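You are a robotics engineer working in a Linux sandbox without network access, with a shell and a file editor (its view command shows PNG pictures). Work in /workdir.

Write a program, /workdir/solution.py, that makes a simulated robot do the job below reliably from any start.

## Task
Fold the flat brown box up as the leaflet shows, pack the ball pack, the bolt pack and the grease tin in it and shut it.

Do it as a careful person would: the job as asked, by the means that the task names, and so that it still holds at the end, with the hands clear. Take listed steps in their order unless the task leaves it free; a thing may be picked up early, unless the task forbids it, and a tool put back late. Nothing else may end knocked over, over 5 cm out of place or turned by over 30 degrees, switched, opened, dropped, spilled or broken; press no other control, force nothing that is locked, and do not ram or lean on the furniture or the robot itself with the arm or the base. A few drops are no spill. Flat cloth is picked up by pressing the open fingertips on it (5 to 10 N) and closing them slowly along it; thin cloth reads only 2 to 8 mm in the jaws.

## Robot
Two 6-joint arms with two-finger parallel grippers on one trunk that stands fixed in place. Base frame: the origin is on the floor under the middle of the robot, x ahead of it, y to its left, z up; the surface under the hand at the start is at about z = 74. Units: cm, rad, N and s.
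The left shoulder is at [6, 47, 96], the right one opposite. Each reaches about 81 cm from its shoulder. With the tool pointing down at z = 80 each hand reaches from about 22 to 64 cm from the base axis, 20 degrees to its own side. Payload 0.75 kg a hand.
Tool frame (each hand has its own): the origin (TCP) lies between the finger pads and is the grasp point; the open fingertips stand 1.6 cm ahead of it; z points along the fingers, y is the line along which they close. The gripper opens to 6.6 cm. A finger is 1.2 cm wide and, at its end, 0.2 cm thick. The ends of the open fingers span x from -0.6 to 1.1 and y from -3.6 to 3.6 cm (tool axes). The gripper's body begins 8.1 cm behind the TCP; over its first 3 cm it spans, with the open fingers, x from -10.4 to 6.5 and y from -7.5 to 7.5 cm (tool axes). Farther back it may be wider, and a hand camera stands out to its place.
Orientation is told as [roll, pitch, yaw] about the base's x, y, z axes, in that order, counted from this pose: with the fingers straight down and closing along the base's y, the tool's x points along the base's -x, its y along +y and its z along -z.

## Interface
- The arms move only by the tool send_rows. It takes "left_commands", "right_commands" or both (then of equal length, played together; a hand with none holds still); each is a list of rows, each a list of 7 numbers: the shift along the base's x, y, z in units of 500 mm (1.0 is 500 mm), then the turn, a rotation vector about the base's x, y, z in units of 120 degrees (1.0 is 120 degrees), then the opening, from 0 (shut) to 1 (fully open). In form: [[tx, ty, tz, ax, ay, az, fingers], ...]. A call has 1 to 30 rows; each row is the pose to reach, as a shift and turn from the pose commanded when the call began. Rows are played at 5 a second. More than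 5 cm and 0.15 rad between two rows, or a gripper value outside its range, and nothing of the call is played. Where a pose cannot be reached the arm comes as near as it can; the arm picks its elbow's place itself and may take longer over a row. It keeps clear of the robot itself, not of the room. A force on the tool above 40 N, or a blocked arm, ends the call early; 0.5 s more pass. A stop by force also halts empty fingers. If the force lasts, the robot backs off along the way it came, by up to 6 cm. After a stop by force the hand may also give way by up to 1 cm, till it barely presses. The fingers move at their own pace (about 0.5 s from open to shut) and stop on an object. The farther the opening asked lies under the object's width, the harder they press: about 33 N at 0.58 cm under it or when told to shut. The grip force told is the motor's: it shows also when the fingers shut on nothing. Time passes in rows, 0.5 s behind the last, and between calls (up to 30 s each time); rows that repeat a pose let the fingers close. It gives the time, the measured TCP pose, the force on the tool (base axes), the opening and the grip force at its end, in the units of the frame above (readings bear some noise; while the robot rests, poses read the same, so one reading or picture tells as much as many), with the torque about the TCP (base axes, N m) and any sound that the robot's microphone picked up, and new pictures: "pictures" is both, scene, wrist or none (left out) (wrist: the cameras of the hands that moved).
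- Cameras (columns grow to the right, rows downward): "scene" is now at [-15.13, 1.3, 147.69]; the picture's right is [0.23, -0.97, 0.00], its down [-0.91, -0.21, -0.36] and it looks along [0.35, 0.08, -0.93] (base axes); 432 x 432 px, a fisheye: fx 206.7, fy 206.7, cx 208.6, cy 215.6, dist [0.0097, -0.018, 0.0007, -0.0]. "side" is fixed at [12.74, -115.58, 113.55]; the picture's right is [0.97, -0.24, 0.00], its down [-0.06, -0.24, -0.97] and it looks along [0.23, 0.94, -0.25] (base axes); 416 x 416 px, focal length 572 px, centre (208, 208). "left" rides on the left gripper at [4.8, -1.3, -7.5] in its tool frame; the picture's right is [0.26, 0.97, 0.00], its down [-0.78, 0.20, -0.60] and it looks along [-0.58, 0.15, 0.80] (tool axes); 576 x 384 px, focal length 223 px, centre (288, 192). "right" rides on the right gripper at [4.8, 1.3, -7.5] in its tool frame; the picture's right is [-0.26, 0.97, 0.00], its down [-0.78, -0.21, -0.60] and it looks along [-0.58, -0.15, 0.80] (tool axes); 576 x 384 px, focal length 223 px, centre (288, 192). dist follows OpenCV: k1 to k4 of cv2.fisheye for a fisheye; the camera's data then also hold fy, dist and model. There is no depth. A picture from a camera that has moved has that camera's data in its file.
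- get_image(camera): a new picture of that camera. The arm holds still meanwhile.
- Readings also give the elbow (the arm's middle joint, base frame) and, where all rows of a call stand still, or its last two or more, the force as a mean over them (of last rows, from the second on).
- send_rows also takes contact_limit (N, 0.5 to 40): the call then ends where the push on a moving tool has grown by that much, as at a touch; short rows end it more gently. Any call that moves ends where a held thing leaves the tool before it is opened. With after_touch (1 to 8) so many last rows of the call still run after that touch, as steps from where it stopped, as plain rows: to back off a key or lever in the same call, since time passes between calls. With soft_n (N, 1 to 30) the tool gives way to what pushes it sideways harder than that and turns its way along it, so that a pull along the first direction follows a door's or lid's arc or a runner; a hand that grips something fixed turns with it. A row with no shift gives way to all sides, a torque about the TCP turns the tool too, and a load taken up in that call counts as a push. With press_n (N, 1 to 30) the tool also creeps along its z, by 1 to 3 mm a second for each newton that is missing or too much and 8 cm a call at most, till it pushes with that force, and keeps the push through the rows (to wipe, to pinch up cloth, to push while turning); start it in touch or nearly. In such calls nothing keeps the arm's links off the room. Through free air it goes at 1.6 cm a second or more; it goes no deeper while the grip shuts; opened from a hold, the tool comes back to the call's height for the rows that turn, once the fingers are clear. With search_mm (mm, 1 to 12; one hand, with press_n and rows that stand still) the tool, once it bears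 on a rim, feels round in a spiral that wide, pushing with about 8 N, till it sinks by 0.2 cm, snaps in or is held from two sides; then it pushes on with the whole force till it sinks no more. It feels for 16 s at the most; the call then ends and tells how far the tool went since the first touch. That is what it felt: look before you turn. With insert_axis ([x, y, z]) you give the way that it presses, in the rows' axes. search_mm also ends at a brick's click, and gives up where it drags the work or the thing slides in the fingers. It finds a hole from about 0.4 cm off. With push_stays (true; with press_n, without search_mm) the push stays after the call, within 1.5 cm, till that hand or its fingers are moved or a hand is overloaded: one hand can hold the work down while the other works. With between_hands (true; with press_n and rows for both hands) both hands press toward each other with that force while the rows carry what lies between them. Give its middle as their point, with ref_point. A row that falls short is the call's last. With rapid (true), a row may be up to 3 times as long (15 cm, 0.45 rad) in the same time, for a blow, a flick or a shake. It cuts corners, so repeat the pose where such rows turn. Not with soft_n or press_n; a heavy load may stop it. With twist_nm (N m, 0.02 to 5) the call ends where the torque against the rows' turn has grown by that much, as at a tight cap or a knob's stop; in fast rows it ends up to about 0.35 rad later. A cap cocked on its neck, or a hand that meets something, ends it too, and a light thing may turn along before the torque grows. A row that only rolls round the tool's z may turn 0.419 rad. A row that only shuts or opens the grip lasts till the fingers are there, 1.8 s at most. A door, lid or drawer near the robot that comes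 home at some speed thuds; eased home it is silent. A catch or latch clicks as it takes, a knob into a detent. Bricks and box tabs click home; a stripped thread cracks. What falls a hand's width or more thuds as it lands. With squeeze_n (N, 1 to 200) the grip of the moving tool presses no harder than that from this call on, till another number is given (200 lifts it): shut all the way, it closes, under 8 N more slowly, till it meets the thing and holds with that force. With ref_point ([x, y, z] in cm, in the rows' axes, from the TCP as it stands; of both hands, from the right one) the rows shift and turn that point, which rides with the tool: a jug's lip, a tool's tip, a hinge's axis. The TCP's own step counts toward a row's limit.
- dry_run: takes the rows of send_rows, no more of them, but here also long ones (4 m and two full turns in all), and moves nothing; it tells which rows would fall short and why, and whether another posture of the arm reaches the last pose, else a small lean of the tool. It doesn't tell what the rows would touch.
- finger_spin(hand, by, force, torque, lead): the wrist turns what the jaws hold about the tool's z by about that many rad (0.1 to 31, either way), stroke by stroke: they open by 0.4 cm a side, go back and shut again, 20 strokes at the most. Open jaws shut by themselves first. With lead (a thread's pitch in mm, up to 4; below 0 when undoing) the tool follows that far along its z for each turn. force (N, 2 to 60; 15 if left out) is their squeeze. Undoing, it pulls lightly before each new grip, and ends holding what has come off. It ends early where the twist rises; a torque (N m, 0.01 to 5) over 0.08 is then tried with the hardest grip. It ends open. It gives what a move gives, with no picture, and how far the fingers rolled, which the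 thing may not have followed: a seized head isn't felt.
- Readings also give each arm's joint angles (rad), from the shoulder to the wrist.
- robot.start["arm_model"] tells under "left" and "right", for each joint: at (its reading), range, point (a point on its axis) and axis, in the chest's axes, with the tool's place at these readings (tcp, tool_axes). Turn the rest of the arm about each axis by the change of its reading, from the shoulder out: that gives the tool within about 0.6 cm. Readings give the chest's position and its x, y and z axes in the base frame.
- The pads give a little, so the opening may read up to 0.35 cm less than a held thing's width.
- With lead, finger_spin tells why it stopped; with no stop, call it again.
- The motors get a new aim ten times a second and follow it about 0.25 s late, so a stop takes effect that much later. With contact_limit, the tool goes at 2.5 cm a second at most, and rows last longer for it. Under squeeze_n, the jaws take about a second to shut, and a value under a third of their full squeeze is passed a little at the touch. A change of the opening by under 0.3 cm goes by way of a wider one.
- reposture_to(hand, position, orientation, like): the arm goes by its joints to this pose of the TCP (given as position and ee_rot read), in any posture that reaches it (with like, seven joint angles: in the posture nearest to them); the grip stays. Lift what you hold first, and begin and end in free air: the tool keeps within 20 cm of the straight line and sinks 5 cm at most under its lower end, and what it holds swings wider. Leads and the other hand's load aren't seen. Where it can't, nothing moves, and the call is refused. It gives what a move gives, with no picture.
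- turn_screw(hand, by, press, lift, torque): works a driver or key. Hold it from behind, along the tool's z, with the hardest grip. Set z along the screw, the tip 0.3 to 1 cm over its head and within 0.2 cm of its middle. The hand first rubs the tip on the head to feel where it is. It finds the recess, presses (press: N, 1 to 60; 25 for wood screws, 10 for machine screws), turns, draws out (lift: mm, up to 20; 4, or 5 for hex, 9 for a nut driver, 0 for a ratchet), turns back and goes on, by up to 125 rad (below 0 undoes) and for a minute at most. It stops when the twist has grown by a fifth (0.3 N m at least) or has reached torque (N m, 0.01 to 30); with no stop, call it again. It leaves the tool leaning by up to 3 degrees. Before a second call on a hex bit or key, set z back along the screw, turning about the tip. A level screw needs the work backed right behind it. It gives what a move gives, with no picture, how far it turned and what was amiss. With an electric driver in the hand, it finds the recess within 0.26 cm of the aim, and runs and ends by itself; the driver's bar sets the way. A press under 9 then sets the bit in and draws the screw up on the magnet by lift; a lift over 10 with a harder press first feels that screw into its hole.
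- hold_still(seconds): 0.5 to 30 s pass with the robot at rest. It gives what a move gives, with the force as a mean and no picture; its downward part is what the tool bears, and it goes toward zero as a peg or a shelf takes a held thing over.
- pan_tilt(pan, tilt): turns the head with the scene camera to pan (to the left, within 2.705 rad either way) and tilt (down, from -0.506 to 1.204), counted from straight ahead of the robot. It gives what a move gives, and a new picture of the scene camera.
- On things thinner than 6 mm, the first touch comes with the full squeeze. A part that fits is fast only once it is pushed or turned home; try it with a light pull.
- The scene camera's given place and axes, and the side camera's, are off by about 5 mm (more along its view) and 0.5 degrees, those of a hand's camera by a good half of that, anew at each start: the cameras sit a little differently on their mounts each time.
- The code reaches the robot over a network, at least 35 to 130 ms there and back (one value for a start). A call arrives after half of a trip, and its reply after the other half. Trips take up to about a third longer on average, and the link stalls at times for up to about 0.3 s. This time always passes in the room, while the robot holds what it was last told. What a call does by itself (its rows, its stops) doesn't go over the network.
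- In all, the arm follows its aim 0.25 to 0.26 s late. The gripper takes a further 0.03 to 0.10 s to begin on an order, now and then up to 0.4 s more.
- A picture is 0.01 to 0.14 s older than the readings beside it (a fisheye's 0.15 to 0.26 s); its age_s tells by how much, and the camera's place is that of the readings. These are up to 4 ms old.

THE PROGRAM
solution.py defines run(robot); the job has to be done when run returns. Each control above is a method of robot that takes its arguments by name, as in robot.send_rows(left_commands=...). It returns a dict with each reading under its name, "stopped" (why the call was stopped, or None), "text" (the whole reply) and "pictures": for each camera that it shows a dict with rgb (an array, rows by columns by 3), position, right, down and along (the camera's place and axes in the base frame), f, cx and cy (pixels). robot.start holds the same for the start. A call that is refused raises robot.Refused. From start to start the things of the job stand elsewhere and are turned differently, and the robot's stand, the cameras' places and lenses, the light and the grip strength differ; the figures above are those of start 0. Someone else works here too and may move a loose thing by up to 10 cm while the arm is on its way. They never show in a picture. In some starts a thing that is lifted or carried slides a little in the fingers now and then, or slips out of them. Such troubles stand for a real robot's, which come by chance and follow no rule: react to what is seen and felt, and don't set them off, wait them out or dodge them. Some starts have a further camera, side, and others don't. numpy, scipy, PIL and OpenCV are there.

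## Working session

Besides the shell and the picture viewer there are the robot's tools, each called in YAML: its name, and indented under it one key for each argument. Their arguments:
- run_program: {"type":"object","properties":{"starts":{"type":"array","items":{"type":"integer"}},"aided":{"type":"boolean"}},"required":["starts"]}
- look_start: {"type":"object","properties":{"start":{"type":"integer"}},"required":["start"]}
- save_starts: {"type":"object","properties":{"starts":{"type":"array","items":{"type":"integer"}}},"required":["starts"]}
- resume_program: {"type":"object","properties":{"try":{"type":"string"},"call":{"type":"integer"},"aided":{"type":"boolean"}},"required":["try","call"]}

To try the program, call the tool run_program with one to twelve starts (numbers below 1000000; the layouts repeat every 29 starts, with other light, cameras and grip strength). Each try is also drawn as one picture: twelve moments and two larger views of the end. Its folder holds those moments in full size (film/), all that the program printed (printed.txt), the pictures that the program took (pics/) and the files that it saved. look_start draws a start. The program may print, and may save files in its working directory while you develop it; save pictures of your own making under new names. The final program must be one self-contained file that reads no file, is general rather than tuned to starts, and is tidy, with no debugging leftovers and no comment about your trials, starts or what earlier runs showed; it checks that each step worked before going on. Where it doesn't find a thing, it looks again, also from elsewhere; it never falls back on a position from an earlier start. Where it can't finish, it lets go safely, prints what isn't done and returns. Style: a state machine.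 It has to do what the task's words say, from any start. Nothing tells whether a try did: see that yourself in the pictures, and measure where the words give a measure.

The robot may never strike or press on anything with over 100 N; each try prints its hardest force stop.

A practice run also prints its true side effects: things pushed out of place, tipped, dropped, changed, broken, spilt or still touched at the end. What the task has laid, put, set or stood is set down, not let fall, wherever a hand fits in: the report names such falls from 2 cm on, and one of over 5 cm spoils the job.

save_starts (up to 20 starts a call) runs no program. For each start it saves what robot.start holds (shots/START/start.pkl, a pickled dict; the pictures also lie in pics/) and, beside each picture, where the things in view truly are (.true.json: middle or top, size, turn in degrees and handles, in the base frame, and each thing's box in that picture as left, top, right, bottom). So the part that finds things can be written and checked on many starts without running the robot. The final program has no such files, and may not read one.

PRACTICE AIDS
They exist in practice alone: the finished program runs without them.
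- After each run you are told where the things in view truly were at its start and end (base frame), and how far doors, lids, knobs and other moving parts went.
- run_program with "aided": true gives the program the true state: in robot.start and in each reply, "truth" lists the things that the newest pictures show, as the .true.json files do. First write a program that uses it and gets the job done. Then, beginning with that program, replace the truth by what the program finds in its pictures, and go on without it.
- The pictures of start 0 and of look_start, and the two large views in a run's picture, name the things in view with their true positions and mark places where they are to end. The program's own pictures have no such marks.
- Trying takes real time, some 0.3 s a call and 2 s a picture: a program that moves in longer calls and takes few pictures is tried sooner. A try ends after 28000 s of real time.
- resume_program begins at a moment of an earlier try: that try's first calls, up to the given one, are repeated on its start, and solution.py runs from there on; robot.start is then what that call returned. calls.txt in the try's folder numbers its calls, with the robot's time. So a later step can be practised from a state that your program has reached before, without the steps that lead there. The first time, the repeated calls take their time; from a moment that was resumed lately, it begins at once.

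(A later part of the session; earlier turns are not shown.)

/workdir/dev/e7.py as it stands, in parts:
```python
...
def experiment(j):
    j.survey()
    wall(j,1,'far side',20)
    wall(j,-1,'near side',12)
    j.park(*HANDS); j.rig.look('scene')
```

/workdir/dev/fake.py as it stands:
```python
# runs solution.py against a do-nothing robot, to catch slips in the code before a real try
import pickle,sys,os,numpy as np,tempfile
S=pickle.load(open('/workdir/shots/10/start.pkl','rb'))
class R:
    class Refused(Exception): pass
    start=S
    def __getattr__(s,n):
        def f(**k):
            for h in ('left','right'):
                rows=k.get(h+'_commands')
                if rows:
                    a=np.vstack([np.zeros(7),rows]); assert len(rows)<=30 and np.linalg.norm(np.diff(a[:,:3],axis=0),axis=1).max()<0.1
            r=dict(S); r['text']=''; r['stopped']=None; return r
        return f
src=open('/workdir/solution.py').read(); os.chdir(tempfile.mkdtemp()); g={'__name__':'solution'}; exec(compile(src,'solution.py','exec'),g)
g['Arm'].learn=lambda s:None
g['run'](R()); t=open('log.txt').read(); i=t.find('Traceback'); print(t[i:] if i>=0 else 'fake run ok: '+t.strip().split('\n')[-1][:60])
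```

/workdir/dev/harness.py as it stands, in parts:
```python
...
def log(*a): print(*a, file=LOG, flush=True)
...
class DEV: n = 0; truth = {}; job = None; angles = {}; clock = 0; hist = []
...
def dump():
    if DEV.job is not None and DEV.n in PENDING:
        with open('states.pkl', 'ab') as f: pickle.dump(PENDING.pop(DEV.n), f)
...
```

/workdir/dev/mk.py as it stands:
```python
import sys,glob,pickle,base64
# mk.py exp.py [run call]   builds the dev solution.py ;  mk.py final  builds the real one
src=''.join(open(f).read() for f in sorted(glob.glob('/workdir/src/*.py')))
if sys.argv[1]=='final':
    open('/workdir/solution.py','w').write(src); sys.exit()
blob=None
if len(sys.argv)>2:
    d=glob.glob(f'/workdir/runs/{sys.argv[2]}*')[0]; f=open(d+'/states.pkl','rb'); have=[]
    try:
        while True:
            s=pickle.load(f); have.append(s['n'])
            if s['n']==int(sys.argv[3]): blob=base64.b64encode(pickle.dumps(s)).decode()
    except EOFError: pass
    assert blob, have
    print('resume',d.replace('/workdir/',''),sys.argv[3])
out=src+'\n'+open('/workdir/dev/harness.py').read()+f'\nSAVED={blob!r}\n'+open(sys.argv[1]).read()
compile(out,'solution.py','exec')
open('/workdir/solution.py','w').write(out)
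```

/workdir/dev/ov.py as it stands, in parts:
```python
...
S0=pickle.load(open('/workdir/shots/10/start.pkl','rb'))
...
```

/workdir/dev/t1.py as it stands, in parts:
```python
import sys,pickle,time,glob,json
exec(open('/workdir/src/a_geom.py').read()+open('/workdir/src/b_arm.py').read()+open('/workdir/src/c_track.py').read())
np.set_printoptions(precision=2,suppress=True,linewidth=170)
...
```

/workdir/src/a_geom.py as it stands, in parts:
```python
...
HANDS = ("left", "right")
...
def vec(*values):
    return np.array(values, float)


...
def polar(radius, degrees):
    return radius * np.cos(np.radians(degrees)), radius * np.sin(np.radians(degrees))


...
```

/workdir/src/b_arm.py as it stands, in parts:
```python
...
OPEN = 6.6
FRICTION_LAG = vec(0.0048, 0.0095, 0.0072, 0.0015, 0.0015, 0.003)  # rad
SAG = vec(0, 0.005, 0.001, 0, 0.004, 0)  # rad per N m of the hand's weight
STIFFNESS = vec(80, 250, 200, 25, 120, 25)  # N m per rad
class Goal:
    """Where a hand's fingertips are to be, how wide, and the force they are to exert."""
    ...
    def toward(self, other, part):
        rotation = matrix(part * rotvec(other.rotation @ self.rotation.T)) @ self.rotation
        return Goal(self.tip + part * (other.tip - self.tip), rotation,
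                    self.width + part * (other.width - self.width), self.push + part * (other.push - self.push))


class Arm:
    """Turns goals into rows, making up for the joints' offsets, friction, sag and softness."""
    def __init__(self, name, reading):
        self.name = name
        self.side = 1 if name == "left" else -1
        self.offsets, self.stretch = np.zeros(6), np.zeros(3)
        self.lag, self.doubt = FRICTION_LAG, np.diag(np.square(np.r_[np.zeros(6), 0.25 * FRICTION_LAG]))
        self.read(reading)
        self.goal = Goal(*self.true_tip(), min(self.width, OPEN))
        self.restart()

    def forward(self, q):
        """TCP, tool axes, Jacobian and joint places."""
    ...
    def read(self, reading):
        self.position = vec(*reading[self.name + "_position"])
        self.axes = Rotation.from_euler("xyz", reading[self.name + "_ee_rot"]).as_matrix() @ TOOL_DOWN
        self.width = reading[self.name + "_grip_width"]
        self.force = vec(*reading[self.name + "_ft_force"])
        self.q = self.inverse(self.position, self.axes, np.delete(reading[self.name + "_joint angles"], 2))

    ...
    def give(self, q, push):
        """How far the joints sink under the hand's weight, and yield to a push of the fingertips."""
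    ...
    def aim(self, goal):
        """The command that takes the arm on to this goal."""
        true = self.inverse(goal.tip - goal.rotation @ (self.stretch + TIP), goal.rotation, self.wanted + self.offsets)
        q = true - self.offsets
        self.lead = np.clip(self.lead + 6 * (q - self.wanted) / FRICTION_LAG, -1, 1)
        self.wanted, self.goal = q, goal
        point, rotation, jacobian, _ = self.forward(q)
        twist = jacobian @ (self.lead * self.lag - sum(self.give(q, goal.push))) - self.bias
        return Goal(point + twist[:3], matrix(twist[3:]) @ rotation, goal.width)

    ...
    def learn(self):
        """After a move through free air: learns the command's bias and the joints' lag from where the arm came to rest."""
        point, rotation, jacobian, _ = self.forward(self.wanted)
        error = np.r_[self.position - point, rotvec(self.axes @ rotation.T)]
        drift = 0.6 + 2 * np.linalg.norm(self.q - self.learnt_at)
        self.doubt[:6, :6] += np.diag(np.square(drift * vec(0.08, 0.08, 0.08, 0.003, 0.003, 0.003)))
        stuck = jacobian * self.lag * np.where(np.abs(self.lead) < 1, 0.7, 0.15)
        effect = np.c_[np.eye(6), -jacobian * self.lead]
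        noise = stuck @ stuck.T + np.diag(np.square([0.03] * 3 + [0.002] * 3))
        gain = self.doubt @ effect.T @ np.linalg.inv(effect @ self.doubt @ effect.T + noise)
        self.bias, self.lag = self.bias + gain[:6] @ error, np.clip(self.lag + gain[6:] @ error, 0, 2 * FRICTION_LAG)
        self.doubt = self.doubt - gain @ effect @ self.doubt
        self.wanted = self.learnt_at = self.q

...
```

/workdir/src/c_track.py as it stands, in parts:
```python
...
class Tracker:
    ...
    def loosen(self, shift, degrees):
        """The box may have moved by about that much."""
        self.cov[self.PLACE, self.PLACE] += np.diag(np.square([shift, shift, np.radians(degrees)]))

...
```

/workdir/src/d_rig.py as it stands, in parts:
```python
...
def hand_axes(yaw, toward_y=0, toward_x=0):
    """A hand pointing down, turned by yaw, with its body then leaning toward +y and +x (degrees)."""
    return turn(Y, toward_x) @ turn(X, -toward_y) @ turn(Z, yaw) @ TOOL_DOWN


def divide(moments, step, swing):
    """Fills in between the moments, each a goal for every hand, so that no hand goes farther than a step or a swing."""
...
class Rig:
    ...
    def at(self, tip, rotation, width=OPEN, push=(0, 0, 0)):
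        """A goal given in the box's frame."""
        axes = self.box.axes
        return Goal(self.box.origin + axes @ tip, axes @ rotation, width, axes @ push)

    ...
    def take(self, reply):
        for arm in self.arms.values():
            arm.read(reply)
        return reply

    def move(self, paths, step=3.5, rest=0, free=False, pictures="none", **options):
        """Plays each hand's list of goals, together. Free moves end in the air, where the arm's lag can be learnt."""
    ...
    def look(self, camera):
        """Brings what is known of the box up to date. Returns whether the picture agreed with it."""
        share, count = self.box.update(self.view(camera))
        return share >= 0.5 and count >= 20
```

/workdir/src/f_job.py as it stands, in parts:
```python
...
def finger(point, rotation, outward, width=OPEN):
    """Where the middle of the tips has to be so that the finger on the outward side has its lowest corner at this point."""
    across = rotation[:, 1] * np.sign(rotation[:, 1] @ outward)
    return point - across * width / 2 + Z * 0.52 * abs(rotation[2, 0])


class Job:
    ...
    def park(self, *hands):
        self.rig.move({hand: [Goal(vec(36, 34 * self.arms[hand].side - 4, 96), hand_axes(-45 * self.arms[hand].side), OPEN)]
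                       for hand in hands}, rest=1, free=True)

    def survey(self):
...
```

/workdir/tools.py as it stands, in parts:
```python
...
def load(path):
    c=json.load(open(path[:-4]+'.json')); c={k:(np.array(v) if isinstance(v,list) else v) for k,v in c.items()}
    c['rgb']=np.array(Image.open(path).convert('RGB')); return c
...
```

run_program:
  starts: [2]
  aided: true

```text
start 2: the program ran to its end; ended at 53 s after 38 calls; force stops 0; side effects: none; picture: runs/014_start2/film.png
truly, at the start (base frame, cm): flat brown box middle [40.1, -5.7, 74.1], turned -174.0 degrees; ball pack middle [46.1, 25.2, 75.0], turned -84.0 degrees; flat brown box inside top [40.1, -5.9, 74.3], turned -174.0 degrees; bolt pack middle [58.5, 23.0, 75.0], turned -61.0 degrees; grease tin middle [33.4, 19.5, 75.0], turned -3.0 degrees; flat brown box right side middle [28.9, -6.8, 74.1], turned to -0.0 degrees (shut 90.0, open 0.0); flat brown box right front ear middle [27.8, 3.9, 74.1], turned to -0.0 degrees (shut 90.0, open 0.0); flat brown box right back ear middle [29.9, -17.5, 74.1], turned to 0.0 degrees (shut 90.0, open 0.0); flat brown box front wall middle [39.1, 5.1, 74.1], turned to -0.0 degrees (shut 90.0, open 0.0); flat brown box back wall middle [41.2, -16.5, 74.1], turned to -0.0 degrees (shut 90.0, open 0.0); flat brown box wall top middle [38.8, 8.1, 74.1], turned to -0.0 degrees (shut 90.0, open 0.0); flat brown box inner wall middle [38.5, 11.0, 74.1], turned to -0.0 degrees (shut 90.0, open 0.0); flat brown box right lid wing middle [32.1, -28.1, 74.1], turned to 0.0 degrees (shut 90.0, open 0.0); flat brown box left side middle [51.4, -4.6, 74.1], turned to -0.0 degrees (shut 90.0, open 0.0); flat brown box lid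 middle [42.2, -26.7, 74.1], turned to 0.0 degrees (shut 90.0, open 0.0); flat brown box left front ear middle [50.3, 6.1, 74.1], turned to -0.0 degrees (shut 90.0, open 0.0)
truly, at the end (base frame, cm): flat brown box middle [40.1, -6.0, 74.1], turned -175.0 degrees; ball pack middle [46.1, 25.2, 75.0], turned -84.0 degrees; flat brown box inside top [40.1, -6.1, 74.3], turned -175.0 degrees; bolt pack middle [58.5, 23.0, 75.0], turned -61.0 degrees; grease tin middle [33.4, 19.5, 75.0], turned -3.0 degrees; flat brown box lid flap middle [42.7, -36.8, 74.1], turned to 0.0 degrees (shut 90.0, open 0.0); flat brown box right lid wing middle [31.7, -28.2, 74.2], turned to 0.0 degrees (shut 90.0, open 0.0); flat brown box lid middle [41.9, -27.0, 74.2], turned to -0.0 degrees (shut 90.0, open 0.0); flat brown box inner wall middle [38.6, 10.7, 74.2], turned to -0.0 degrees (shut 90.0, open 0.0); flat brown box left lid wing middle [52.1, -26.5, 74.2], turned to 0.0 degrees (shut 90.0, open 0.0); flat brown box right back ear middle [29.7, -17.6, 74.2], turned to 0.0 degrees (shut 90.0, open 0.0); flat brown box back wall middle [41.0, -16.7, 74.2], turned to 0.0 degrees (shut 90.0, open 0.0); flat brown box wall top middle [38.9, 7.8, 74.2], turned to -0.0 degrees (shut 90.0, open 0.0); flat brown box front wall middle [39.1, 4.8, 74.2], turned to 0.0 degrees (shut 90.0, open 0.0); flat brown box right front ear middle [27.9, 3.8, 74.2], turned to 0.0 degrees (shut 90.0, open 0.0); flat brown box left back ear middle [52.2, -15.7, 74.2], turned to 0.1 degrees (shut 90.0, open 0.0)
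truly, parts that move: flat brown box right side turns from 90 (shut) to 0 (open) degrees: -0 at the start, -0 to 5.1 on the way, 0 at the end; flat brown box right front ear turns from 90 (shut) to 0 (open) degrees: -0 at the start, -0 to -0 on the way, 0 at the end; flat brown box right back ear turns from 90 (shut) to 0 (open) degrees: 0 at the start, 0 to 0 on the way, 0 at the end; flat brown box front wall turns from 90 (shut) to 0 (open) degrees: -0 at the start, -0 to -0 on the way, 0 at the end; flat brown box back wall turns from 90 (shut) to 0 (open) degrees: -0 at the start, -0 to 0.1 on the way, 0 at the end; flat brown box wall top turns from 90 (shut) to 0 (open) degrees: -0 at the start, -0 to -0 on the way, -0 at the end; flat brown box inner wall turns from 90 (shut) to 0 (open) degrees: -0 at the start, -0 to -0 on the way, -0 at the end; flat brown box right lid wing turns from 90 (shut) to 0 (open) degrees: 0 at the start, 0 to 0 on the way, 0 at the end
```

```bash
cd /workdir && cat runs/014*/log.txt | cut -c1-250
```

```text
1 t=3 |l [36.01 29.98 21.88] d[0.01 -0.02 -0.12] e0.7 F[5 -2 1] w6.62 |r [35.82 -37.98 21.92] d[-0.18 0.02 -0.08] e0.2 F[6 2 -1] w6.58
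2 see scene 0.98/308 est[40.2 -5.4] 5.2 T[40.1 -5.7 74.1] 6
3 t=7 |l [-0.08 12.05 16.10] d[-0.08 0.05 0.10] e0.7 F[-4 6 -2] w6.62 |r [-0.06 -16.01 15.93] d[-0.06 -0.01 -0.07] e0.3 F[-5 -3 -0] w6.58
4 see left 0.99/68 est[40.0 -5.1] 5.6 T[40.1 -5.7 74.1] 6
5 see right 1.00/86 est[40.0 -5.3] 5.4 T[40.1 -5.7 74.1] 6
6 t=12 |l [-2.92 9.07 7.89] d[0.08 0.07 -0.11] e0.2 F[-0 -0 2] w6.62 |r [5.22 -11.94 8.13] d[0.22 0.06 0.13] e0.5 F[1 1 2] w6.58
7 see left 0.97/163 est[40.1 -5.2] 5.3 T[40.1 -5.7 74.1] 6
8 see right 0.99/96 est[40.1 -5.3] 5.3 T[40.1 -5.7 74.1] 6
9 t=14 |l [-0.80 -0.12 2.24] d[0.20 -0.12 0.18] e0.3 F[-1 2 2] w6.62 |r [11.33 -5.13 2.58] d[0.00 -0.13 0.01] e0.6 F[-3 -2 2] w6.58
10 see left 0.94/98 est[40.1 -5.2] 5.5 T[40.1 -5.7 74.1] 6
11 see right 0.90/64 est[40.0 -5.2] 5.8 T[40.1 -5.7 74.1] 6
12 t=16 |l [-0.95 0.01 1.47] d[0.05 0.01 0.11] e0.2 F[1 -1 2] w6.62 |r [11.10 -5.12 1.31] d[-0.13 -0.12 -0.27] e0.6 F[-9 -5 2] w6.58
13 t=17 |l [-0.98 0.07 0.53] d[0.02 0.07 -0.03] e0.4 F[-2 4 19] w6.62 |r [11.51 -5.00 0.57] d[0.28 0.00 -0.01] e0.8 F[2 -0 5] w6.60
14 t=18 |r [10.77 -5.02 0.58] d[0.09 -0.02 0.00] e0.4 F[13 1 3] w6.60
15 t=20 |r [10.61 -5.05 0.79] d[-0.07 -0.05 -0.59] e0.4 F[14 2 -4] w6.60
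      est[40.0 -5.2] 5.8 T[40.1 -5.7 74.1] 6
16 t=21 |r [8.35 -4.22 2.64] d[-0.98 0.78 -0.74] e1.7 F[9 5 -3] w6.60
      est[40.0 -5.2] 5.8 T[40.0 -5.9 74.1] 5
17 t=23 |r [5.62 -4.94 3.57] d[-0.10 0.06 -0.41] e0.4 F[8 3 -3] w6.60
      est[40.0 -5.2] 5.8 T[40.0 -5.9 74.1] 5
18 t=24 |r [1.86 -4.98 2.90] d[-0.07 0.02 -0.36] e0.4 F[6 3 -3] w6.60
      est[40.0 -5.2] 5.8 T[40.0 -5.9 74.1] 5
19 t=25 |r [1.05 -5.26 1.34] d[-0.22 -0.26 -0.39] e0.5 F[2 1 2] w6.60
      est[40.0 -5.2] 5.8 T[40.0 -5.9 74.1] 5
20 t=29 |r [7.21 -4.84 8.22] d[-0.01 0.16 -0.36] e0.5 F[-1 0 -3] w6.60 |l [-1.31 0.06 7.99] d[-0.31 0.06 -0.57] e0.6 F[-1 1 -3] w6.62
      est[40.0 -5.2] 5.8 T[40.0 -6.0 74.2] 5
21 see right 0.96/82 est[39.9 -5.3] 4.8 T[40.0 -6.0 74.2] 5 FS=88/0
22 see left 0.85/94 est[39.9 -5.3] 4.6 T[40.0 -6.0 74.2] 5 FS=88/0
left [5.0 13.2 6.5 1.5 1.4 3.3] [0.100 0.122 -0.255 0.003 0.003 -0.004]
right [5.8 11.3 7.9 1.5 1.6 3.5] [-0.013 0.077 -0.310 -0.005 0.001 0.001]
23 t=32 |l [0.85 -0.03 2.11] d[-0.15 -0.03 0.05] e0.4 F[-5 5 2] w6.62 |r [-11.59 -5.10 2.74] d[-0.27 -0.10 0.23] e0.2 F[0 1 2] w6.60
24 see left 0.82/73 est[39.9 -5.3] 4.4 T[40.0 -6.0 74.2] 5 FS=88/0
25 see right 0.81/97 est[39.9 -5.6] 4.6 T[40.0 -6.0 74.2] 5 FS=88/0
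26 t=34 |l [1.00 0.03 1.39] d[-0.00 0.03 0.03] e0.1 F[-5 6 2] w6.62 |r [-11.05 -5.07 1.41] d[0.17 -0.07 -0.10] e0.3 F[0 1 3] w6.60
27 t=35 |l [1.03 -0.03 0.49] d[0.03 -0.03 -0.07] e0.3 F[-3 2 20] w6.62 |r [-11.07 -5.10 0.67] d[0.16 -0.10 0.16] e0.5 F[0 -1 16] w6.59
28 t=37 |r [-11.04 -4.98 0.65] d[-0.36 0.02 0.14] e0.7 F[-15 -8 17] w6.60
29 t=38 |r [-10.50 -4.93 1.13] d[0.17 0.07 -0.18] e0.4 F[-5 -0 -6] w6.60
      est[39.9 -5.6] 4.6 T[40.0 -5.9 74.1] 5 FS=88/0 NS=-0/5
30 t=40 |r [-8.58 -5.07 3.43] d[0.75 -0.07 0.12] e1.2 F[-1 1 -4] w6.60
      est[39.9 -5.6] 4.6 T[40.0 -5.9 74.1] 5 FS=88/0
31 t=41 |r [-5.68 -4.90 3.86] d[0.05 0.10 -0.05] e0.6 F[-5 -4 2] w6.60
      est[39.9 -5.6] 4.6 T[40.0 -5.9 74.1] 5 FS=88/0
32 t=42 |r [-1.88 -4.87 3.25] d[0.05 0.13 0.05] e0.2 F[-4 -1 2] w6.60
      est[39.9 -5.6] 4.6 T[40.0 -5.9 74.1] 5 FS=88/0
33 t=44 |r [-1.45 -5.09 1.34] d[-0.18 -0.09 -0.32] e0.3 F[-4 -2 2] w6.60
      est[39.9 -5.6] 4.6 T[40.0 -5.9 74.1] 5 FS=88/0
34 t=47 |r [-7.17 -5.03 8.44] d[0.05 -0.03 -0.07] e0.3 F[0 -0 -3] w6.60 |l [1.01 -0.05 8.40] d[0.01 -0.05 -0.16] e0.3 F[-0 -1 -3] w6.62
      est[39.9 -5.6] 4.6 T[40.1 -6.0 74.1] 5 FS=88/0
35 see right 0.99/79 est[39.8 -5.6] 5.0 T[40.1 -6.0 74.1] 5 FS=96/0 NS=88/0
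36 see left 0.92/95 est[40.0 -5.6] 4.9 T[40.1 -6.0 74.1] 5 FS=95/0 NS=92/0
left [5.0 13.6 6.6 1.5 1.5 3.5] [0.059 0.095 -0.267 0.005 0.006 -0.001]
right [5.3 11.6 7.7 1.5 1.6 3.4] [-0.096 -0.082 -0.194 -0.010 0.002 -0.001]
37 t=53 |l [-0.96 35.69 22.34] d[-0.06 -0.11 0.34] e0.6 F[4 -4 0] w6.62 |r [-6.70 -31.66 22.14] d[0.01 0.29 0.14] e0.7 F[-0 1 -3] w6.60
38 see scene 0.67/236 est[40.1 -5.5] 4.8 T[40.1 -6.0 74.1] 5 FS=95/0 NS=91/0
END 38 t=53 est[40.1 -5.5] 4.8 T[40.1 -6.0 74.1] 5 FS=95/0 NS=91/0
```

```bash
cd /workdir && cat > dev/e8.py <<'EOF'
def experiment(j):
    g=j.rig; at=g.at; s=1; u=s*X
    Rl=hand_axes(-90,33); Rr=hand_axes(-90,-20,7*s)
    H=lambda z,f=0: at((-s*3.0,-0.5,z+0.56),Rl,OPEN,-f*Z)
    g.move({'left':[H(0.8)]},step=.6,free=True)
    g.move({'left':[H(0),H(0,8),H(0,22)]},step=.6)
    for N in (6,12):
        log('--- N',N)
        P=lambda x,z,push=0,down=0,side=0: at(finger(vec(s*x,-5,z),Rr,u),Rr,OPEN,-push*u-down*Z+side*Y)
        g.move({'right':[P(14.7,4),P(14.6,1.2)]},step=1,free=True); j.box.loosen(.3,1); g.look('right')
        g.move({'right':[P(14.5,0.3),P(14.5,0),P(14.5,0,0,5)]},step=.6)
        g.move({'right':[P(14.5,0,4,4),P(13.95,0,5,4),P(13.95,0,N+3,4,0.2*N)]},step=.6)
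        for a in (3,6,10,14,19,25,32,40,50):
            x,z=polar(5.3,a); f=polar(N,a)
            g.move({'right':[P(8.65+x,z,f[0],f[1]-1-a/15,0.2*N)]},step=.6,pictures='wrist')
            if a>5 and DEV.angles['far side']<a/2-2: break
        g.move({'right':[P(15,4)]},step=1,pictures='wrist')
EOF
python3 dev/mk.py dev/e8.py 014 12 && python3 dev/fake.py
```

```text
resume runs/014_start2 12
fake run ok: END 28 t=0 est[40.0 -5.2] 5.8 T[40.1 -5.7 74.1] 6
```

resume_program:
  try: "runs/014_start2"
  call: 12
  aided: true

```text
start 2: the program ran to its end; ended at 34 s after 16 calls; force stops 0; side effects: kit box is still touched; picture: runs/015_start2/film.png
truly, at the start (base frame, cm): flat brown box middle [40.1, -5.7, 74.1], turned -174.0 degrees; ball pack middle [46.1, 25.2, 75.0], turned -84.0 degrees; flat brown box inside top [40.1, -5.9, 74.3], turned -174.0 degrees; bolt pack middle [58.5, 23.0, 75.0], turned -61.0 degrees; grease tin middle [33.4, 19.5, 75.0], turned -3.0 degrees; flat brown box right side middle [28.9, -6.8, 74.1], turned to -0.0 degrees (shut 90.0, open 0.0); flat brown box right front ear middle [27.8, 3.9, 74.1], turned to -0.0 degrees (shut 90.0, open 0.0); flat brown box right back ear middle [29.9, -17.5, 74.1], turned to 0.0 degrees (shut 90.0, open 0.0); flat brown box front wall middle [39.1, 5.1, 74.1], turned to -0.0 degrees (shut 90.0, open 0.0); flat brown box back wall middle [41.2, -16.5, 74.1], turned to -0.0 degrees (shut 90.0, open 0.0); flat brown box wall top middle [38.8, 8.1, 74.1], turned to -0.0 degrees (shut 90.0, open 0.0); flat brown box inner wall middle [38.5, 11.0, 74.1], turned to -0.0 degrees (shut 90.0, open 0.0); flat brown box right lid wing middle [32.1, -28.1, 74.1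], turned to 0.0 degrees (shut 90.0, open 0.0); flat brown box left side middle [51.4, -4.6, 74.1], turned to -0.0 degrees (shut 90.0, open 0.0); flat brown box lid middle [42.2, -26.7, 74.1], turned to 0.0 degrees (shut 90.0, open 0.0); flat brown box left front ear middle [50.3, 6.1, 74.1], turned to -0.0 degrees (shut 90.0, open 0.0)
truly, at the end (base frame, cm): flat brown box middle [40.1, -5.7, 74.1], turned -174.0 degrees; ball pack middle [46.1, 25.2, 75.0], turned -84.0 degrees; flat brown box inside top [40.1, -5.9, 74.3], turned -174.0 degrees; bolt pack middle [58.5, 23.0, 75.0], turned -61.0 degrees; grease tin middle [33.4, 19.5, 75.0], turned -3.0 degrees; flat brown box left back ear middle [52.4, -15.3, 74.1], turned to 0.0 degrees (shut 90.0, open 0.0); flat brown box left side middle [51.4, -4.6, 74.2], turned to -0.0 degrees (shut 90.0, open 0.0); flat brown box right side middle [28.8, -6.8, 74.1], turned to 0.1 degrees (shut 90.0, open 0.0); flat brown box front wall middle [39.0, 5.1, 74.2], turned to 0.0 degrees (shut 90.0, open 0.0); flat brown box back wall middle [41.2, -16.5, 74.1], turned to 0.1 degrees (shut 90.0, open 0.0); flat brown box right front ear middle [27.8, 3.9, 74.2], turned to 0.0 degrees (shut 90.0, open 0.0); flat brown box wall top middle [38.7, 8.1, 74.2], turned to -0.0 degrees (shut 90.0, open 0.0); flat brown box right back ear middle [29.9, -17.5, 74.2], turned to 0.1 degrees (shut 90.0, open 0.0); flat brown box left lid wing middle [52.4, -26.0, 74.2], turned to -0.0 degrees (shut 90.0, open 0.0); leaflet middle [69.6, -9.0, 87.3], turned -91.0 degrees; flat brown box inner wall middle [38.4, 11.0, 74.2], turned to -0.0 degrees (shut 90.0, open 0.0)
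truly, parts that move: flat brown box right side turns from 90 (shut) to 0 (open) degrees: -0 at the start, -0 to 0.1 on the way, 0.1 at the end; flat brown box right front ear turns from 90 (shut) to 0 (open) degrees: -0 at the start, -0 to -0 on the way, 0 at the end; flat brown box right back ear turns from 90 (shut) to 0 (open) degrees: 0 at the start, 0 to 0.1 on the way, 0.1 at the end; flat brown box front wall turns from 90 (shut) to 0 (open) degrees: -0 at the start, -0 to -0 on the way, 0 at the end; flat brown box back wall turns from 90 (shut) to 0 (open) degrees: -0 at the start, -0 to 0.1 on the way, 0.1 at the end; flat brown box wall top turns from 90 (shut) to 0 (open) degrees: -0 at the start, -0 to -0 on the way, -0 at the end; flat brown box inner wall turns from 90 (shut) to 0 (open) degrees: -0 at the start, -0 to -0 on the way, -0 at the end; flat brown box right lid wing turns from 90 (shut) to 0 (open) degrees: 0 at the start, 0 to 0 on the way, 0 at the end
```

```bash
cd /workdir && cat runs/015*/log.txt | cut -c1-250 | sed -z 's/\n      est/  est/g'
```

```text
13 t=17 |l [-3.15 -0.38 0.89] d[-0.15 0.12 -0.47] e0.4 F[5 -6 -4] w6.62
14 t=18 |l [-2.99 -0.35 0.49] d[0.01 0.15 -0.07] e0.5 F[-2 3 25] w6.62
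--- N 6
15 t=20 |r [11.34 -4.94 1.89] d[0.01 0.06 0.11] e0.3 F[-0 -1 2] w6.58
16 see right 0.85/57 est[40.0 -5.2] 5.9 T[40.1 -5.7 74.1] 6
17 t=22 |r [11.22 -5.04 0.61] d[-0.00 -0.04 0.03] e0.1 F[-4 -2 9] w6.60
18 t=24 |r [10.75 -4.97 0.65] d[0.08 0.03 0.07] e0.4 F[11 -1 4] w6.59
19 t=24 |r [10.69 -4.95 0.65] d[0.02 0.05 -0.21] e0.7 F[13 1 -2] w6.59  est[40.0 -5.2] 5.9 T[40.1 -5.7 74.1] 6
20 t=25 |r [10.68 -4.95 0.67] d[0.03 0.05 -0.47] e0.7 F[10 -1 -4] w6.59  est[40.0 -5.2] 5.9 T[40.1 -5.7 74.1] 6
21 t=27 |r [11.66 -5.02 4.07] d[-0.07 -0.02 -0.51] e0.5 F[-2 -1 -3] w6.59  est[40.0 -5.2] 5.9 T[40.1 -5.7 74.1] 6
--- N 12
22 t=28 |r [11.31 -5.02 1.81] d[-0.02 -0.02 0.03] e0.1 F[-1 -1 2] w6.59
23 see right 0.84/56 est[40.0 -5.2] 6.0 T[40.1 -5.7 74.1] 6
24 t=30 |r [11.19 -5.12 0.59] d[-0.03 -0.12 0.01] e0.6 F[-12 -5 10] w6.55
25 t=31 |r [10.68 -4.91 0.65] d[0.01 0.09 0.07] e0.9 F[12 -7 6] w6.60
26 t=32 |r [10.65 -4.89 0.67] d[-0.02 0.11 -0.18] e1.0 F[11 -4 -1] w6.60  est[40.0 -5.2] 6.0 T[40.1 -5.7 74.1] 6
27 t=33 |r [10.64 -4.88 0.69] d[-0.00 0.12 -0.44] e1.0 F[17 -1 -4] w6.60  est[40.0 -5.2] 6.0 T[40.1 -5.7 74.1] 6
28 t=34 |r [11.68 -5.16 3.81] d[-0.04 -0.16 -0.77] e0.5 F[1 0 -2] w6.60  est[40.0 -5.2] 6.0 T[40.1 -5.7 74.1] 6
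END 28 t=34 est[40.0 -5.2] 6.0 T[40.1 -5.7 74.1] 6
```

```bash
cd /workdir && cat > dev/e9.py <<'EOF'
def experiment(j):
    g=j.rig; rng=np.random.default_rng(1); out=[]
    j.park(*HANDS)
    for k in range(9):
        P={}
        for h,a in j.arms.items():
            reach=(32,42,50,56,61)[k%5]; az=np.radians(rng.uniform(25,48))
            P[h]=[Goal(vec(6+reach*np.cos(az)*(0.9 if reach>55 else 1),a.side*max(47-reach*np.sin(az),12),rng.uniform(84,90)),hand_axes(-90,a.side*rng.uniform(0,25)),OPEN)]
        g.move(P,rest=1,free=True)
        base={h:a.q.copy() for h,a in j.arms.items()}; sg={h:rng.choice([-1,1],6) for h in HANDS}
        for amp in (1,0,-1,0):
            rows={}
            for h,a in j.arms.items():
                c=Goal(*a.forward(base[h]+amp*sg[h]*vec(.035,.04,.04,.025,.025,.025))[:2],OPEN)
                rows[h+'_commands']=a.rows([m[0] for m in divide([[a.command]]+[[a.command.toward(c,t)] for t in (1/3,2/3,1,1)],9,9)])
            r=g.take(j.robot.send_rows(**rows,pictures='none'))
            for h,a in j.arms.items(): out.append((k,amp,h,base[h],sg[h],a.q.copy(),a.force.copy()))
        for a in j.arms.values(): a.wanted=a.q; a.lead=np.zeros(6)
    pickle.dump(out,open('lag.pkl','wb'))
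EOF
python3 dev/mk.py dev/e9.py && python3 dev/fake.py
```

```text
Traceback (most recent call last):
  File "solution.py", line 742, in run
    try: experiment(j)
         ~~~~~~~~~~^^^
  File "solution.py", line 763, in experiment
    r=g.take(j.robot.send_rows(**rows,pictures='none'))
             ~~~~~~~~~~~~~~~~~^^^^^^^^^^^^^^^^^^^^^^^^
  File "solution.py", line 674, in call
    try: r = f(**k)
             ~^^^^^
  File "/workdir/dev/fake.py", line 12, in f
    a=np.vstack([np.zeros(7),rows]); assert len(rows)<=30 and np.linalg.norm(np.diff(a[:,:3],axis=0),axis=1).max()<0.1
                                            ^^^^^^^^^^^^^^^^^^^^^^^^^^^^^^^^^^^^^^^^^^^^^^^^^^^^^^^^^^^^^^^^^^^^^^^^^^
AssertionError

END 2 t=0 est[0.0 0.0] 0.0
```

run_program:
  starts: [2,10,13]
  aided: true

```text
start 2: the program ran to its end; ended at 73 s after 46 calls; force stops 0; side effects: none; picture: runs/016_start2/film.png
truly, at the start (base frame, cm): flat brown box middle [40.1, -5.7, 74.1], turned -174.0 degrees; ball pack middle [46.1, 25.2, 75.0], turned -84.0 degrees; flat brown box inside top [40.1, -5.9, 74.3], turned -174.0 degrees; bolt pack middle [58.5, 23.0, 75.0], turned -61.0 degrees; grease tin middle [33.4, 19.5, 75.0], turned -3.0 degrees; flat brown box right side middle [28.9, -6.8, 74.1], turned to -0.0 degrees (shut 90.0, open 0.0); flat brown box right front ear middle [27.8, 3.9, 74.1], turned to -0.0 degrees (shut 90.0, open 0.0); flat brown box right back ear middle [29.9, -17.5, 74.1], turned to 0.0 degrees (shut 90.0, open 0.0); flat brown box front wall middle [39.1, 5.1, 74.1], turned to -0.0 degrees (shut 90.0, open 0.0); flat brown box back wall middle [41.2, -16.5, 74.1], turned to -0.0 degrees (shut 90.0, open 0.0); flat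 brown box wall top middle [38.8, 8.1, 74.1], turned to -0.0 degrees (shut 90.0, open 0.0); flat brown box inner wall middle [38.5, 11.0, 74.1], turned to -0.0 degrees (shut 90.0, open 0.0); flat brown box right lid wing middle [32.1, -28.1, 74.1], turned to 0.0 degrees (shut 90.0, open 0.0); flat brown box left side middle [51.4, -4.6, 74.1], turned to -0.0 degrees (shut 90.0, open 0.0); flat brown box lid middle [42.2, -26.7, 74.1], turned to 0.0 degrees (shut 90.0, open 0.0); flat brown box left front ear middle [50.3, 6.1, 74.1], turned to -0.0 degrees (shut 90.0, open 0.0)
truly, at the end (base frame, cm): flat brown box middle [40.1, -5.7, 74.1], turned -174.0 degrees; ball pack middle [46.1, 25.2, 75.0], turned -84.0 degrees; flat brown box inside top [40.1, -5.9, 74.3], turned -174.0 degrees; bolt pack middle [58.5, 23.0, 75.0], turned -61.0 degrees; grease tin middle [33.4, 19.5, 75.0], turned -3.0 degrees; flat brown box back wall middle [41.2, -16.5, 74.1], turned to -0.0 degrees (shut 90.0, open 0.0); flat brown box left back ear middle [52.4, -15.3, 74.1], turned to 0.0 degrees (shut 90.0, open 0.0); flat brown box left side middle [51.4, -4.6, 74.1], turned to -0.0 degrees (shut 90.0, open 0.0); flat brown box right back ear middle [29.9, -17.5, 74.1], turned to 0.0 degrees (shut 90.0, open 0.0); flat brown box lid middle [42.2, -26.7, 74.1], turned to 0.0 degrees (shut 90.0, open 0.0); flat brown box right side middle [28.9, -6.8, 74.1], turned to -0.0 degrees (shut 90.0, open 0.0); flat brown box left lid wing middle [52.4, -26.0, 74.1], turned to 0.0 degrees (shut 90.0, open 0.0); flat brown box left front ear middle [50.3, 6.1, 74.1], turned to -0.0 degrees (shut 90.0, open 0.0); flat brown box inner wall middle [38.5, 11.0, 74.1], turned to -0.0 degrees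 (shut 90.0, open 0.0); flat brown box front wall middle [39.1, 5.1, 74.1], turned to -0.0 degrees (shut 90.0, open 0.0); flat brown box wall top middle [38.8, 8.1, 74.1], turned to -0.0 degrees (shut 90.0, open 0.0)
truly, parts that move: flat brown box right side turns from 90 (shut) to 0 (open) degrees: -0 at the start, -0 to -0 on the way, -0 at the end; flat brown box right front ear turns from 90 (shut) to 0 (open) degrees: -0 at the start, -0 to -0 on the way, -0 at the end; flat brown box right back ear turns from 90 (shut) to 0 (open) degrees: 0 at the start, 0 to 0 on the way, 0 at the end; flat brown box front wall turns from 90 (shut) to 0 (open) degrees: -0 at the start, -0 to -0 on the way, -0 at the end; flat brown box back wall turns from 90 (shut) to 0 (open) degrees: -0 at the start, -0 to -0 on the way, -0 at the end; flat brown box wall top turns from 90 (shut) to 0 (open) degrees: -0 at the start, -0 to -0 on the way, -0 at the end; flat brown box inner wall turns from 90 (shut) to 0 (open) degrees: -0 at the start, -0 to -0 on the way, -0 at the end; flat brown box right lid wing turns from 90 (shut) to 0 (open) degrees: 0 at the start, 0 to 0 on the way, 0 at the end

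start 10: the program ran to its end; ended at 71 s after 46 calls; force stops 0; side effects: none; picture: runs/016_start10/film.png
truly, at the start (base frame, cm): flat brown box middle [37.2, -9.1, 74.1], turned -178.0 degrees; ball pack middle [41.8, 13.8, 75.0], turned -167.0 degrees; flat brown box inside top [37.2, -9.2, 74.3], turned -178.0 degrees; bolt pack middle [51.6, 19.8, 75.0], turned 133.0 degrees; grease tin middle [34.9, 24.9, 75.0], turned 126.0 degrees; flat brown box right side middle [25.9, -9.4, 74.1], turned to -0.0 degrees (shut 90.0, open 0.0); flat brown box right front ear middle [25.7, 1.4, 74.1], turned to -0.0 degrees (shut 90.0, open 0.0); flat brown box front wall middle [36.9, 1.7, 74.1], turned to -0.0 degrees (shut 90.0, open 0.0); flat brown box wall top middle [36.9, 4.7, 74.1], turned to -0.0 degrees (shut 90.0, open 0.0); flat brown box inner wall middle [36.8, 7.7, 74.1], turned to -0.0 degrees (shut 90.0, open 0.0); flat brown box right back ear middle [26.2, -20.1, 74.1], turned to 0.0 degrees (shut 90.0, open 0.0); flat brown box back wall middle [37.5, -19.9, 74.1], turned to -0.0 degrees (shut 90.0, open 0.0); flat brown box left side middle [48.6, -8.8, 74.1], turned to -0.0 degrees (shut 90.0, open 0.0); flat brown box left front ear middle [48.2, 2.0, 74.1], turned to -0.0 degrees (shut 90.0, open 0.0); masking tape middle [72.0, 24.0, 75.2], turned -90.0 degrees; flat brown box left back ear middle [48.8, -19.5, 74.1], turned to 0.0 degrees (shut 90.0, open 0.0)
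truly, at the end (base frame, cm): flat brown box middle [37.2, -9.1, 74.1], turned -178.0 degrees; ball pack middle [33.2, 17.9, 75.0], turned -177.0 degrees; flat brown box inside top [37.2, -9.2, 74.3], turned -178.0 degrees; bolt pack middle [51.6, 19.8, 75.0], turned 133.0 degrees; grease tin middle [34.9, 24.9, 75.0], turned 126.0 degrees; flat brown box left side middle [48.6, -8.8, 74.1], turned to -0.0 degrees (shut 90.0, open 0.0); flat brown box left back ear middle [48.8, -19.5, 74.1], turned to 0.0 degrees (shut 90.0, open 0.0); flat brown box back wall middle [37.5, -19.9, 74.1], turned to -0.0 degrees (shut 90.0, open 0.0); flat brown box left front ear middle [48.2, 2.0, 74.1], turned to -0.0 degrees (shut 90.0, open 0.0); flat brown box front wall middle [36.9, 1.7, 74.1], turned to -0.0 degrees (shut 90.0, open 0.0); flat brown box right side middle [25.9, -9.4, 74.1], turned to -0.0 degrees (shut 90.0, open 0.0); flat brown box wall top middle [36.9, 4.7, 74.1], turned to -0.0 degrees (shut 90.0, open 0.0); flat brown box left lid wing middle [48.1, -30.2, 74.1], turned to 0.0 degrees (shut 90.0, open 0.0); flat brown box lid middle [37.8, -30.2, 74.1], turned to 0.0 degrees (shut 90.0, open 0.0); flat brown box right back ear middle [26.2, -20.1, 74.1], turned to 0.0 degrees (shut 90.0, open 0.0); flat brown box inner wall middle [36.8, 7.7, 74.1], turned to -0.0 degrees (shut 90.0, open 0.0)
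truly, parts that move: flat brown box right side turns from 90 (shut) to 0 (open) degrees: -0 at the start, -0 to -0 on the way, -0 at the end; flat brown box right front ear turns from 90 (shut) to 0 (open) degrees: -0 at the start, -0 to -0 on the way, -0 at the end; flat brown box front wall turns from 90 (shut) to 0 (open) degrees: -0 at the start, -0 to -0 on the way, -0 at the end; flat brown box wall top turns from 90 (shut) to 0 (open) degrees: -0 at the start, -0 to -0 on the way, -0 at the end; flat brown box inner wall turns from 90 (shut) to 0 (open) degrees: -0 at the start, -0 to -0 on the way, -0 at the end; flat brown box right back ear turns from 90 (shut) to 0 (open) degrees: 0 at the start, 0 to 0 on the way, 0 at the end; flat brown box back wall turns from 90 (shut) to 0 (open) degrees: -0 at the start, -0 to -0 on the way, -0 at the end; flat brown box left side turns from 90 (shut) to 0 (open) degrees: -0 at the start, -0 to -0 on the way, -0 at the end

start 13: the program ran to its end; ended at 71 s after 46 calls; force stops 0; side effects: none; picture: runs/016_start13/film.png
truly, at the start (base frame, cm): flat brown box middle [44.3, -8.2, 74.1], turned -166.0 degrees; ball pack middle [34.7, 23.8, 75.0], turned -27.0 degrees; flat brown box inside top [44.3, -8.3, 74.3], turned -166.0 degrees; bolt pack middle [55.9, 14.5, 75.0], turned 144.0 degrees; grease tin middle [59.9, 22.9, 75.0], turned 67.0 degrees; flat brown box inner wall middle [40.1, 8.1, 74.1], turned to -0.0 degrees (shut 90.0, open 0.0); flat brown box wall top middle [40.9, 5.2, 74.1], turned to -0.0 degrees (shut 90.0, open 0.0); flat brown box right side middle [33.3, -11.0, 74.1], turned to 0.0 degrees (shut 90.0, open 0.0); flat brown box right front ear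 middle [30.7, -0.5, 74.1], turned to -0.0 degrees (shut 90.0, open 0.0); flat brown box front wall middle [41.6, 2.3, 74.1], turned to -0.0 degrees (shut 90.0, open 0.0); flat brown box right back ear middle [36.0, -21.4, 74.1], turned to 0.0 degrees (shut 90.0, open 0.0); flat brown box left front ear middle [52.6, 5.0, 74.1], turned to -0.0 degrees (shut 90.0, open 0.0); flat brown box back wall middle [46.9, -18.7, 74.1], turned to -0.0 degrees (shut 90.0, open 0.0); flat brown box right lid wing middle [39.6, -31.5, 74.1], turned to 0.0 degrees (shut 90.0, open 0.0); flat brown box left side middle [55.2, -5.4, 74.1], turned to -0.0 degrees (shut 90.0, open 0.0); flat brown box lid middle [49.5, -28.6, 74.1], turned to 0.0 degrees (shut 90.0, open 0.0)
truly, at the end (base frame, cm): flat brown box middle [44.3, -8.2, 74.1], turned -166.0 degrees; ball pack middle [34.7, 23.8, 75.0], turned -27.0 degrees; flat brown box inside top [44.3, -8.3, 74.3], turned -166.0 degrees; bolt pack middle [55.9, 14.5, 75.0], turned 144.0 degrees; grease tin middle [59.9, 22.9, 75.0], turned 67.0 degrees; flat brown box back wall middle [46.9, -18.7, 74.1], turned to -0.0 degrees (shut 90.0, open 0.0); flat brown box right side middle [33.3, -11.0, 74.1], turned to 0.0 degrees (shut 90.0, open 0.0); flat brown box right back ear middle [36.0, -21.4, 74.1], turned to 0.0 degrees (shut 90.0, open 0.0); flat brown box left side middle [55.2, -5.4, 74.1], turned to -0.0 degrees (shut 90.0, open 0.0); flat brown box left back ear middle [57.9, -15.8, 74.1], turned to 0.0 degrees (shut 90.0, open 0.0); flat brown box front wall middle [41.6, 2.3, 74.1], turned to -0.0 degrees (shut 90.0, open 0.0); flat brown box lid middle [49.5, -28.6, 74.1], turned to 0.0 degrees (shut 90.0, open 0.0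); flat brown box right front ear middle [30.7, -0.5, 74.1], turned to -0.0 degrees (shut 90.0, open 0.0); flat brown box left front ear middle [52.6, 5.0, 74.1], turned to -0.0 degrees (shut 90.0, open 0.0); flat brown box wall top middle [40.9, 5.2, 74.1], turned to -0.0 degrees (shut 90.0, open 0.0); flat brown box inner wall middle [40.1, 8.1, 74.1], turned to -0.0 degrees (shut 90.0, open 0.0)
truly, parts that move: flat brown box inner wall turns from 90 (shut) to 0 (open) degrees: -0 at the start, -0 to -0 on the way, -0 at the end; flat brown box wall top turns from 90 (shut) to 0 (open) degrees: -0 at the start, -0 to -0 on the way, -0 at the end; flat brown box right side turns from 90 (shut) to 0 (open) degrees: 0 at the start, 0 to 0 on the way, 0 at the end; flat brown box right front ear turns from 90 (shut) to 0 (open) degrees: -0 at the start, -0 to -0 on the way, -0 at the end; flat brown box front wall turns from 90 (shut) to 0 (open) degrees: -0 at the start, -0 to -0 on the way, -0 at the end; flat brown box right back ear turns from 90 (shut) to 0 (open) degrees: 0 at the start, 0 to 0 on the way, 0 at the end; flat brown box left front ear turns from 90 (shut) to 0 (open) degrees: -0 at the start, -0 to -0 on the way, -0 at the end; flat brown box back wall turns from 90 (shut) to 0 (open) degrees: -0 at the start, -0 to -0 on the way, -0 at the end
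```

```bash
cd /workdir && cat > dev/lagfit.py <<'EOF'
exec(open('/workdir/dev/ov.py').read().split("if __name__")[0])
np.set_printoptions(precision=1,suppress=True,linewidth=170)
for st in (2,10,13):
    D=pickle.load(open(f'/workdir/runs/016_start{st}/lag.pkl','rb'))
    for h in HANDS:
        a=Arm(h,S0); L=[]
        for k in range(9):
            d={}; r=[x for x in D if x[0]==k and x[2]==h]; base,sg=r[0][3],r[0][4]; amp=vec(.035,.04,.04,.025,.025,.025)
            e=np.array([(x[5]-(base+x[1]*sg*amp)) for x in r]); dirs=np.array([1,-1,-1,1])[:,None]*sg
            lag=-(e*dirs).mean(0); mid=e.mean(0)
            p,R,J,P=a.forward(base); com=p-12*R[:,2]
            hz=lambda v,o: np.linalg.norm((v-o)[:2])
            L.append(np.r_[hz(P[2],P[1]),hz(P[4],P[1]),hz(com,P[1]),lag*1e3,mid*1e3,(e[1]-e[2])[1:3]*1e3])
        L=np.array(L); L=L[np.argsort(L[:,2])]
        if st==2 and h=='right': print(L)
        c=np.c_[np.ones(9),L[:,2]-45]
        print(st,h,'lag',L[:,3:9].mean(0),'slope/10cm',10*np.linalg.lstsq(c,L[:,3:9],rcond=None)[0][1],'res',(L[:,3:9]-c@np.linalg.lstsq(c,L[:,3:9],rcond=None)[0]).std(0),'mid',L[:,9:15].mean(0)[[1,2,4]],10*np.linalg.lstsq(c,L[:,9:15],rcond=None)[0][1][[1,2,4]])
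EOF
python3 dev/lagfit.py
```

```text
2 left lag [ 5.9 11.7  7.   3.   1.3  4. ] slope/10cm [-1.2  2.4 -0.8 -0.   0.1  0.4] res [0.6 0.9 1.2 0.7 1.4 2.2] mid [23.7  1.   2.9] [ 5.4 -1.8  2.2]
[[ 5.9 29.1 30.1  7.1  7.2  6.7  2.2  2.5  4.3  3.1 18.6  1.  -3.   1.   4.5  1.5 -3.9]
 [ 4.6 30.1 30.7  6.4  7.3  8.6  1.8  1.9  4.8  3.3 16.   3.7 -3.3  1.8  6.9  3.  -0.1]
 [13.5 39.1 39.9  5.1 11.6  9.2  1.4 -0.   3.2  4.1 21.3  2.6 -4.2 -0.1  4.5 -2.9  4.1]
 [15.  39.8 40.6  4.5 11.3  6.5  2.6  1.2  6.3  4.  21.3  2.3 -4.7  0.6  7.5 -3.6  6.5]
 [19.7 45.8 47.1  5.2 12.4  6.3  2.6 -0.3  4.6  2.6 24.   3.8 -4.1 -0.2  4.9 -2.   0.9]
 [20.5 48.4 48.9  5.1 12.7  7.1  1.2  3.   7.2  3.1 25.7  1.8 -2.6  3.7  3.7 -1.8  2.2]
 [20.2 48.1 49.2  5.6 13.9  6.   1.4  2.   7.4  3.1 24.5  4.4 -5.6 -0.2  5.5  1.1 -8.2]
 [20.3 48.6 49.5  5.3 13.2  7.4  2.6  0.3  4.6  2.7 25.   2.7 -3.6  3.3  4.5  2.3 -3.7]
 [21.3 48.5 50.1  6.3 14.1  5.4 -1.6 -0.2  2.2  1.3 27.   1.2 -5.3  2.2  2.8 -0.1 -2.7]]
2 right lag [ 5.6 11.5  7.   1.6  1.2  4.9] slope/10cm [-0.5  3.1 -0.8 -0.5 -0.5  0.3] res [0.7 0.5 1.  1.2 1.1 1.6] mid [22.6  2.6  1.3] [4.3 0.2 0.4]
10 left lag [ 4.  11.3  6.5  2.3  0.9  4.1] slope/10cm [-0.4  2.5  0.4  0.5 -0.7 -0.4] res [0.9 0.8 1.6 1.4 2.3 2.3] mid [23.8  2.1  2.4] [ 5.2 -0.9  1.5]
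10 right lag [ 5.5 10.7  7.5  1.4  2.5  2.5] slope/10cm [-0.8  2.4  0.6  0.8  0.6  0.6] res [0.5 0.8 1.5 1.2 0.9 1.5] mid [21.9  5.2 -0.9] [3.7 0.8 0. ]
13 left lag [ 6.  11.8  7.7  3.2  1.   5.7] slope/10cm [-1.4  2.6 -0.   0.   0.2  0.9] res [0.9 0.7 0.7 1.  0.8 1.4] mid [23.8  1.1  2.7] [ 4.8 -1.7  2.1]
13 right lag [ 4.7 11.5  6.5  2.   1.2  4.7] slope/10cm [-0.2  3.1 -0.   0.4 -0.3  0.7] res [0.7 0.7 1.3 1.5 1.  1.2] mid [20.8  5.4 -1.3] [ 5.4 -1.4  2.4]
```

```bash
cd /workdir && python3 - <<'EOF'
p='src/b_arm.py'; s=open(p).read()
s=s.replace("FRICTION_LAG = vec(0.0048, 0.0095, 0.0072, 0.0015, 0.0015, 0.003)  # rad","FRICTION_LAG = vec(0.0053, 0.0115, 0.007, 0.002, 0.0013, 0.004)  # rad; the shoulder's goes with its load")
s=s.replace("SAG = vec(0, 0.005, 0.001, 0, 0.004, 0)","SAG = vec(0, 0.0054, 0.001, 0, 0.004, 0)")
s=s.replace('''        twist = jacobian @ (self.lead * self.lag - sum(self.give(q, goal.push))) - self.bias
''','''        sag, strain = self.give(q, goal.push)
        self.load[1] = max(abs(sag[1] + 0.6 * strain[1]) / 0.022, 0.25)
        twist = jacobian @ (self.lead * self.load * self.lag - sag - strain) - self.bias
''')
s=s.replace("effect = np.c_[np.eye(6), -jacobian * self.lead]","effect = np.c_[np.eye(6), -jacobian * self.lead * self.load]")
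s=s.replace("self.lag, self.doubt = FRICTION_LAG, np.diag(np.square(np.r_[np.zeros(6), 0.25 * FRICTION_LAG]))","self.lag, self.load = FRICTION_LAG, np.ones(6)\n        self.doubt = np.diag(np.square(np.r_[np.zeros(6), 0.2 * FRICTION_LAG]))")
open(p,'w').write(s)
p='dev/e8.py'; s=open(p).read()
s=s.replace("    g.move({'left':[H(0.8)]},step=.6,free=True)","    j.survey()\n    g.move({'left':[H(2)]},free=True); g.look('left'); g.move({'left':[H(0.8)]},step=.6,free=True)")
s=s.replace("if a>5 and DEV.angles['far side']<a/2-2: break","if a>12 and DEV.angles['far side']<2: break")
open(p,'w').write(s)
EOF
python3 dev/mk.py dev/e8.py && python3 dev/fake.py
```

```text
Traceback (most recent call last):
  File "solution.py", line 745, in run
    try: experiment(j)
         ~~~~~~~~~~^^^
  File "solution.py", line 767, in experiment
    if a>12 and DEV.angles['far side']<2: break
                ~~~~~~~~~~^^^^^^^^^^^^
KeyError: 'far side'

END 20 t=0 est[36.6 -8.7] 2.5
```

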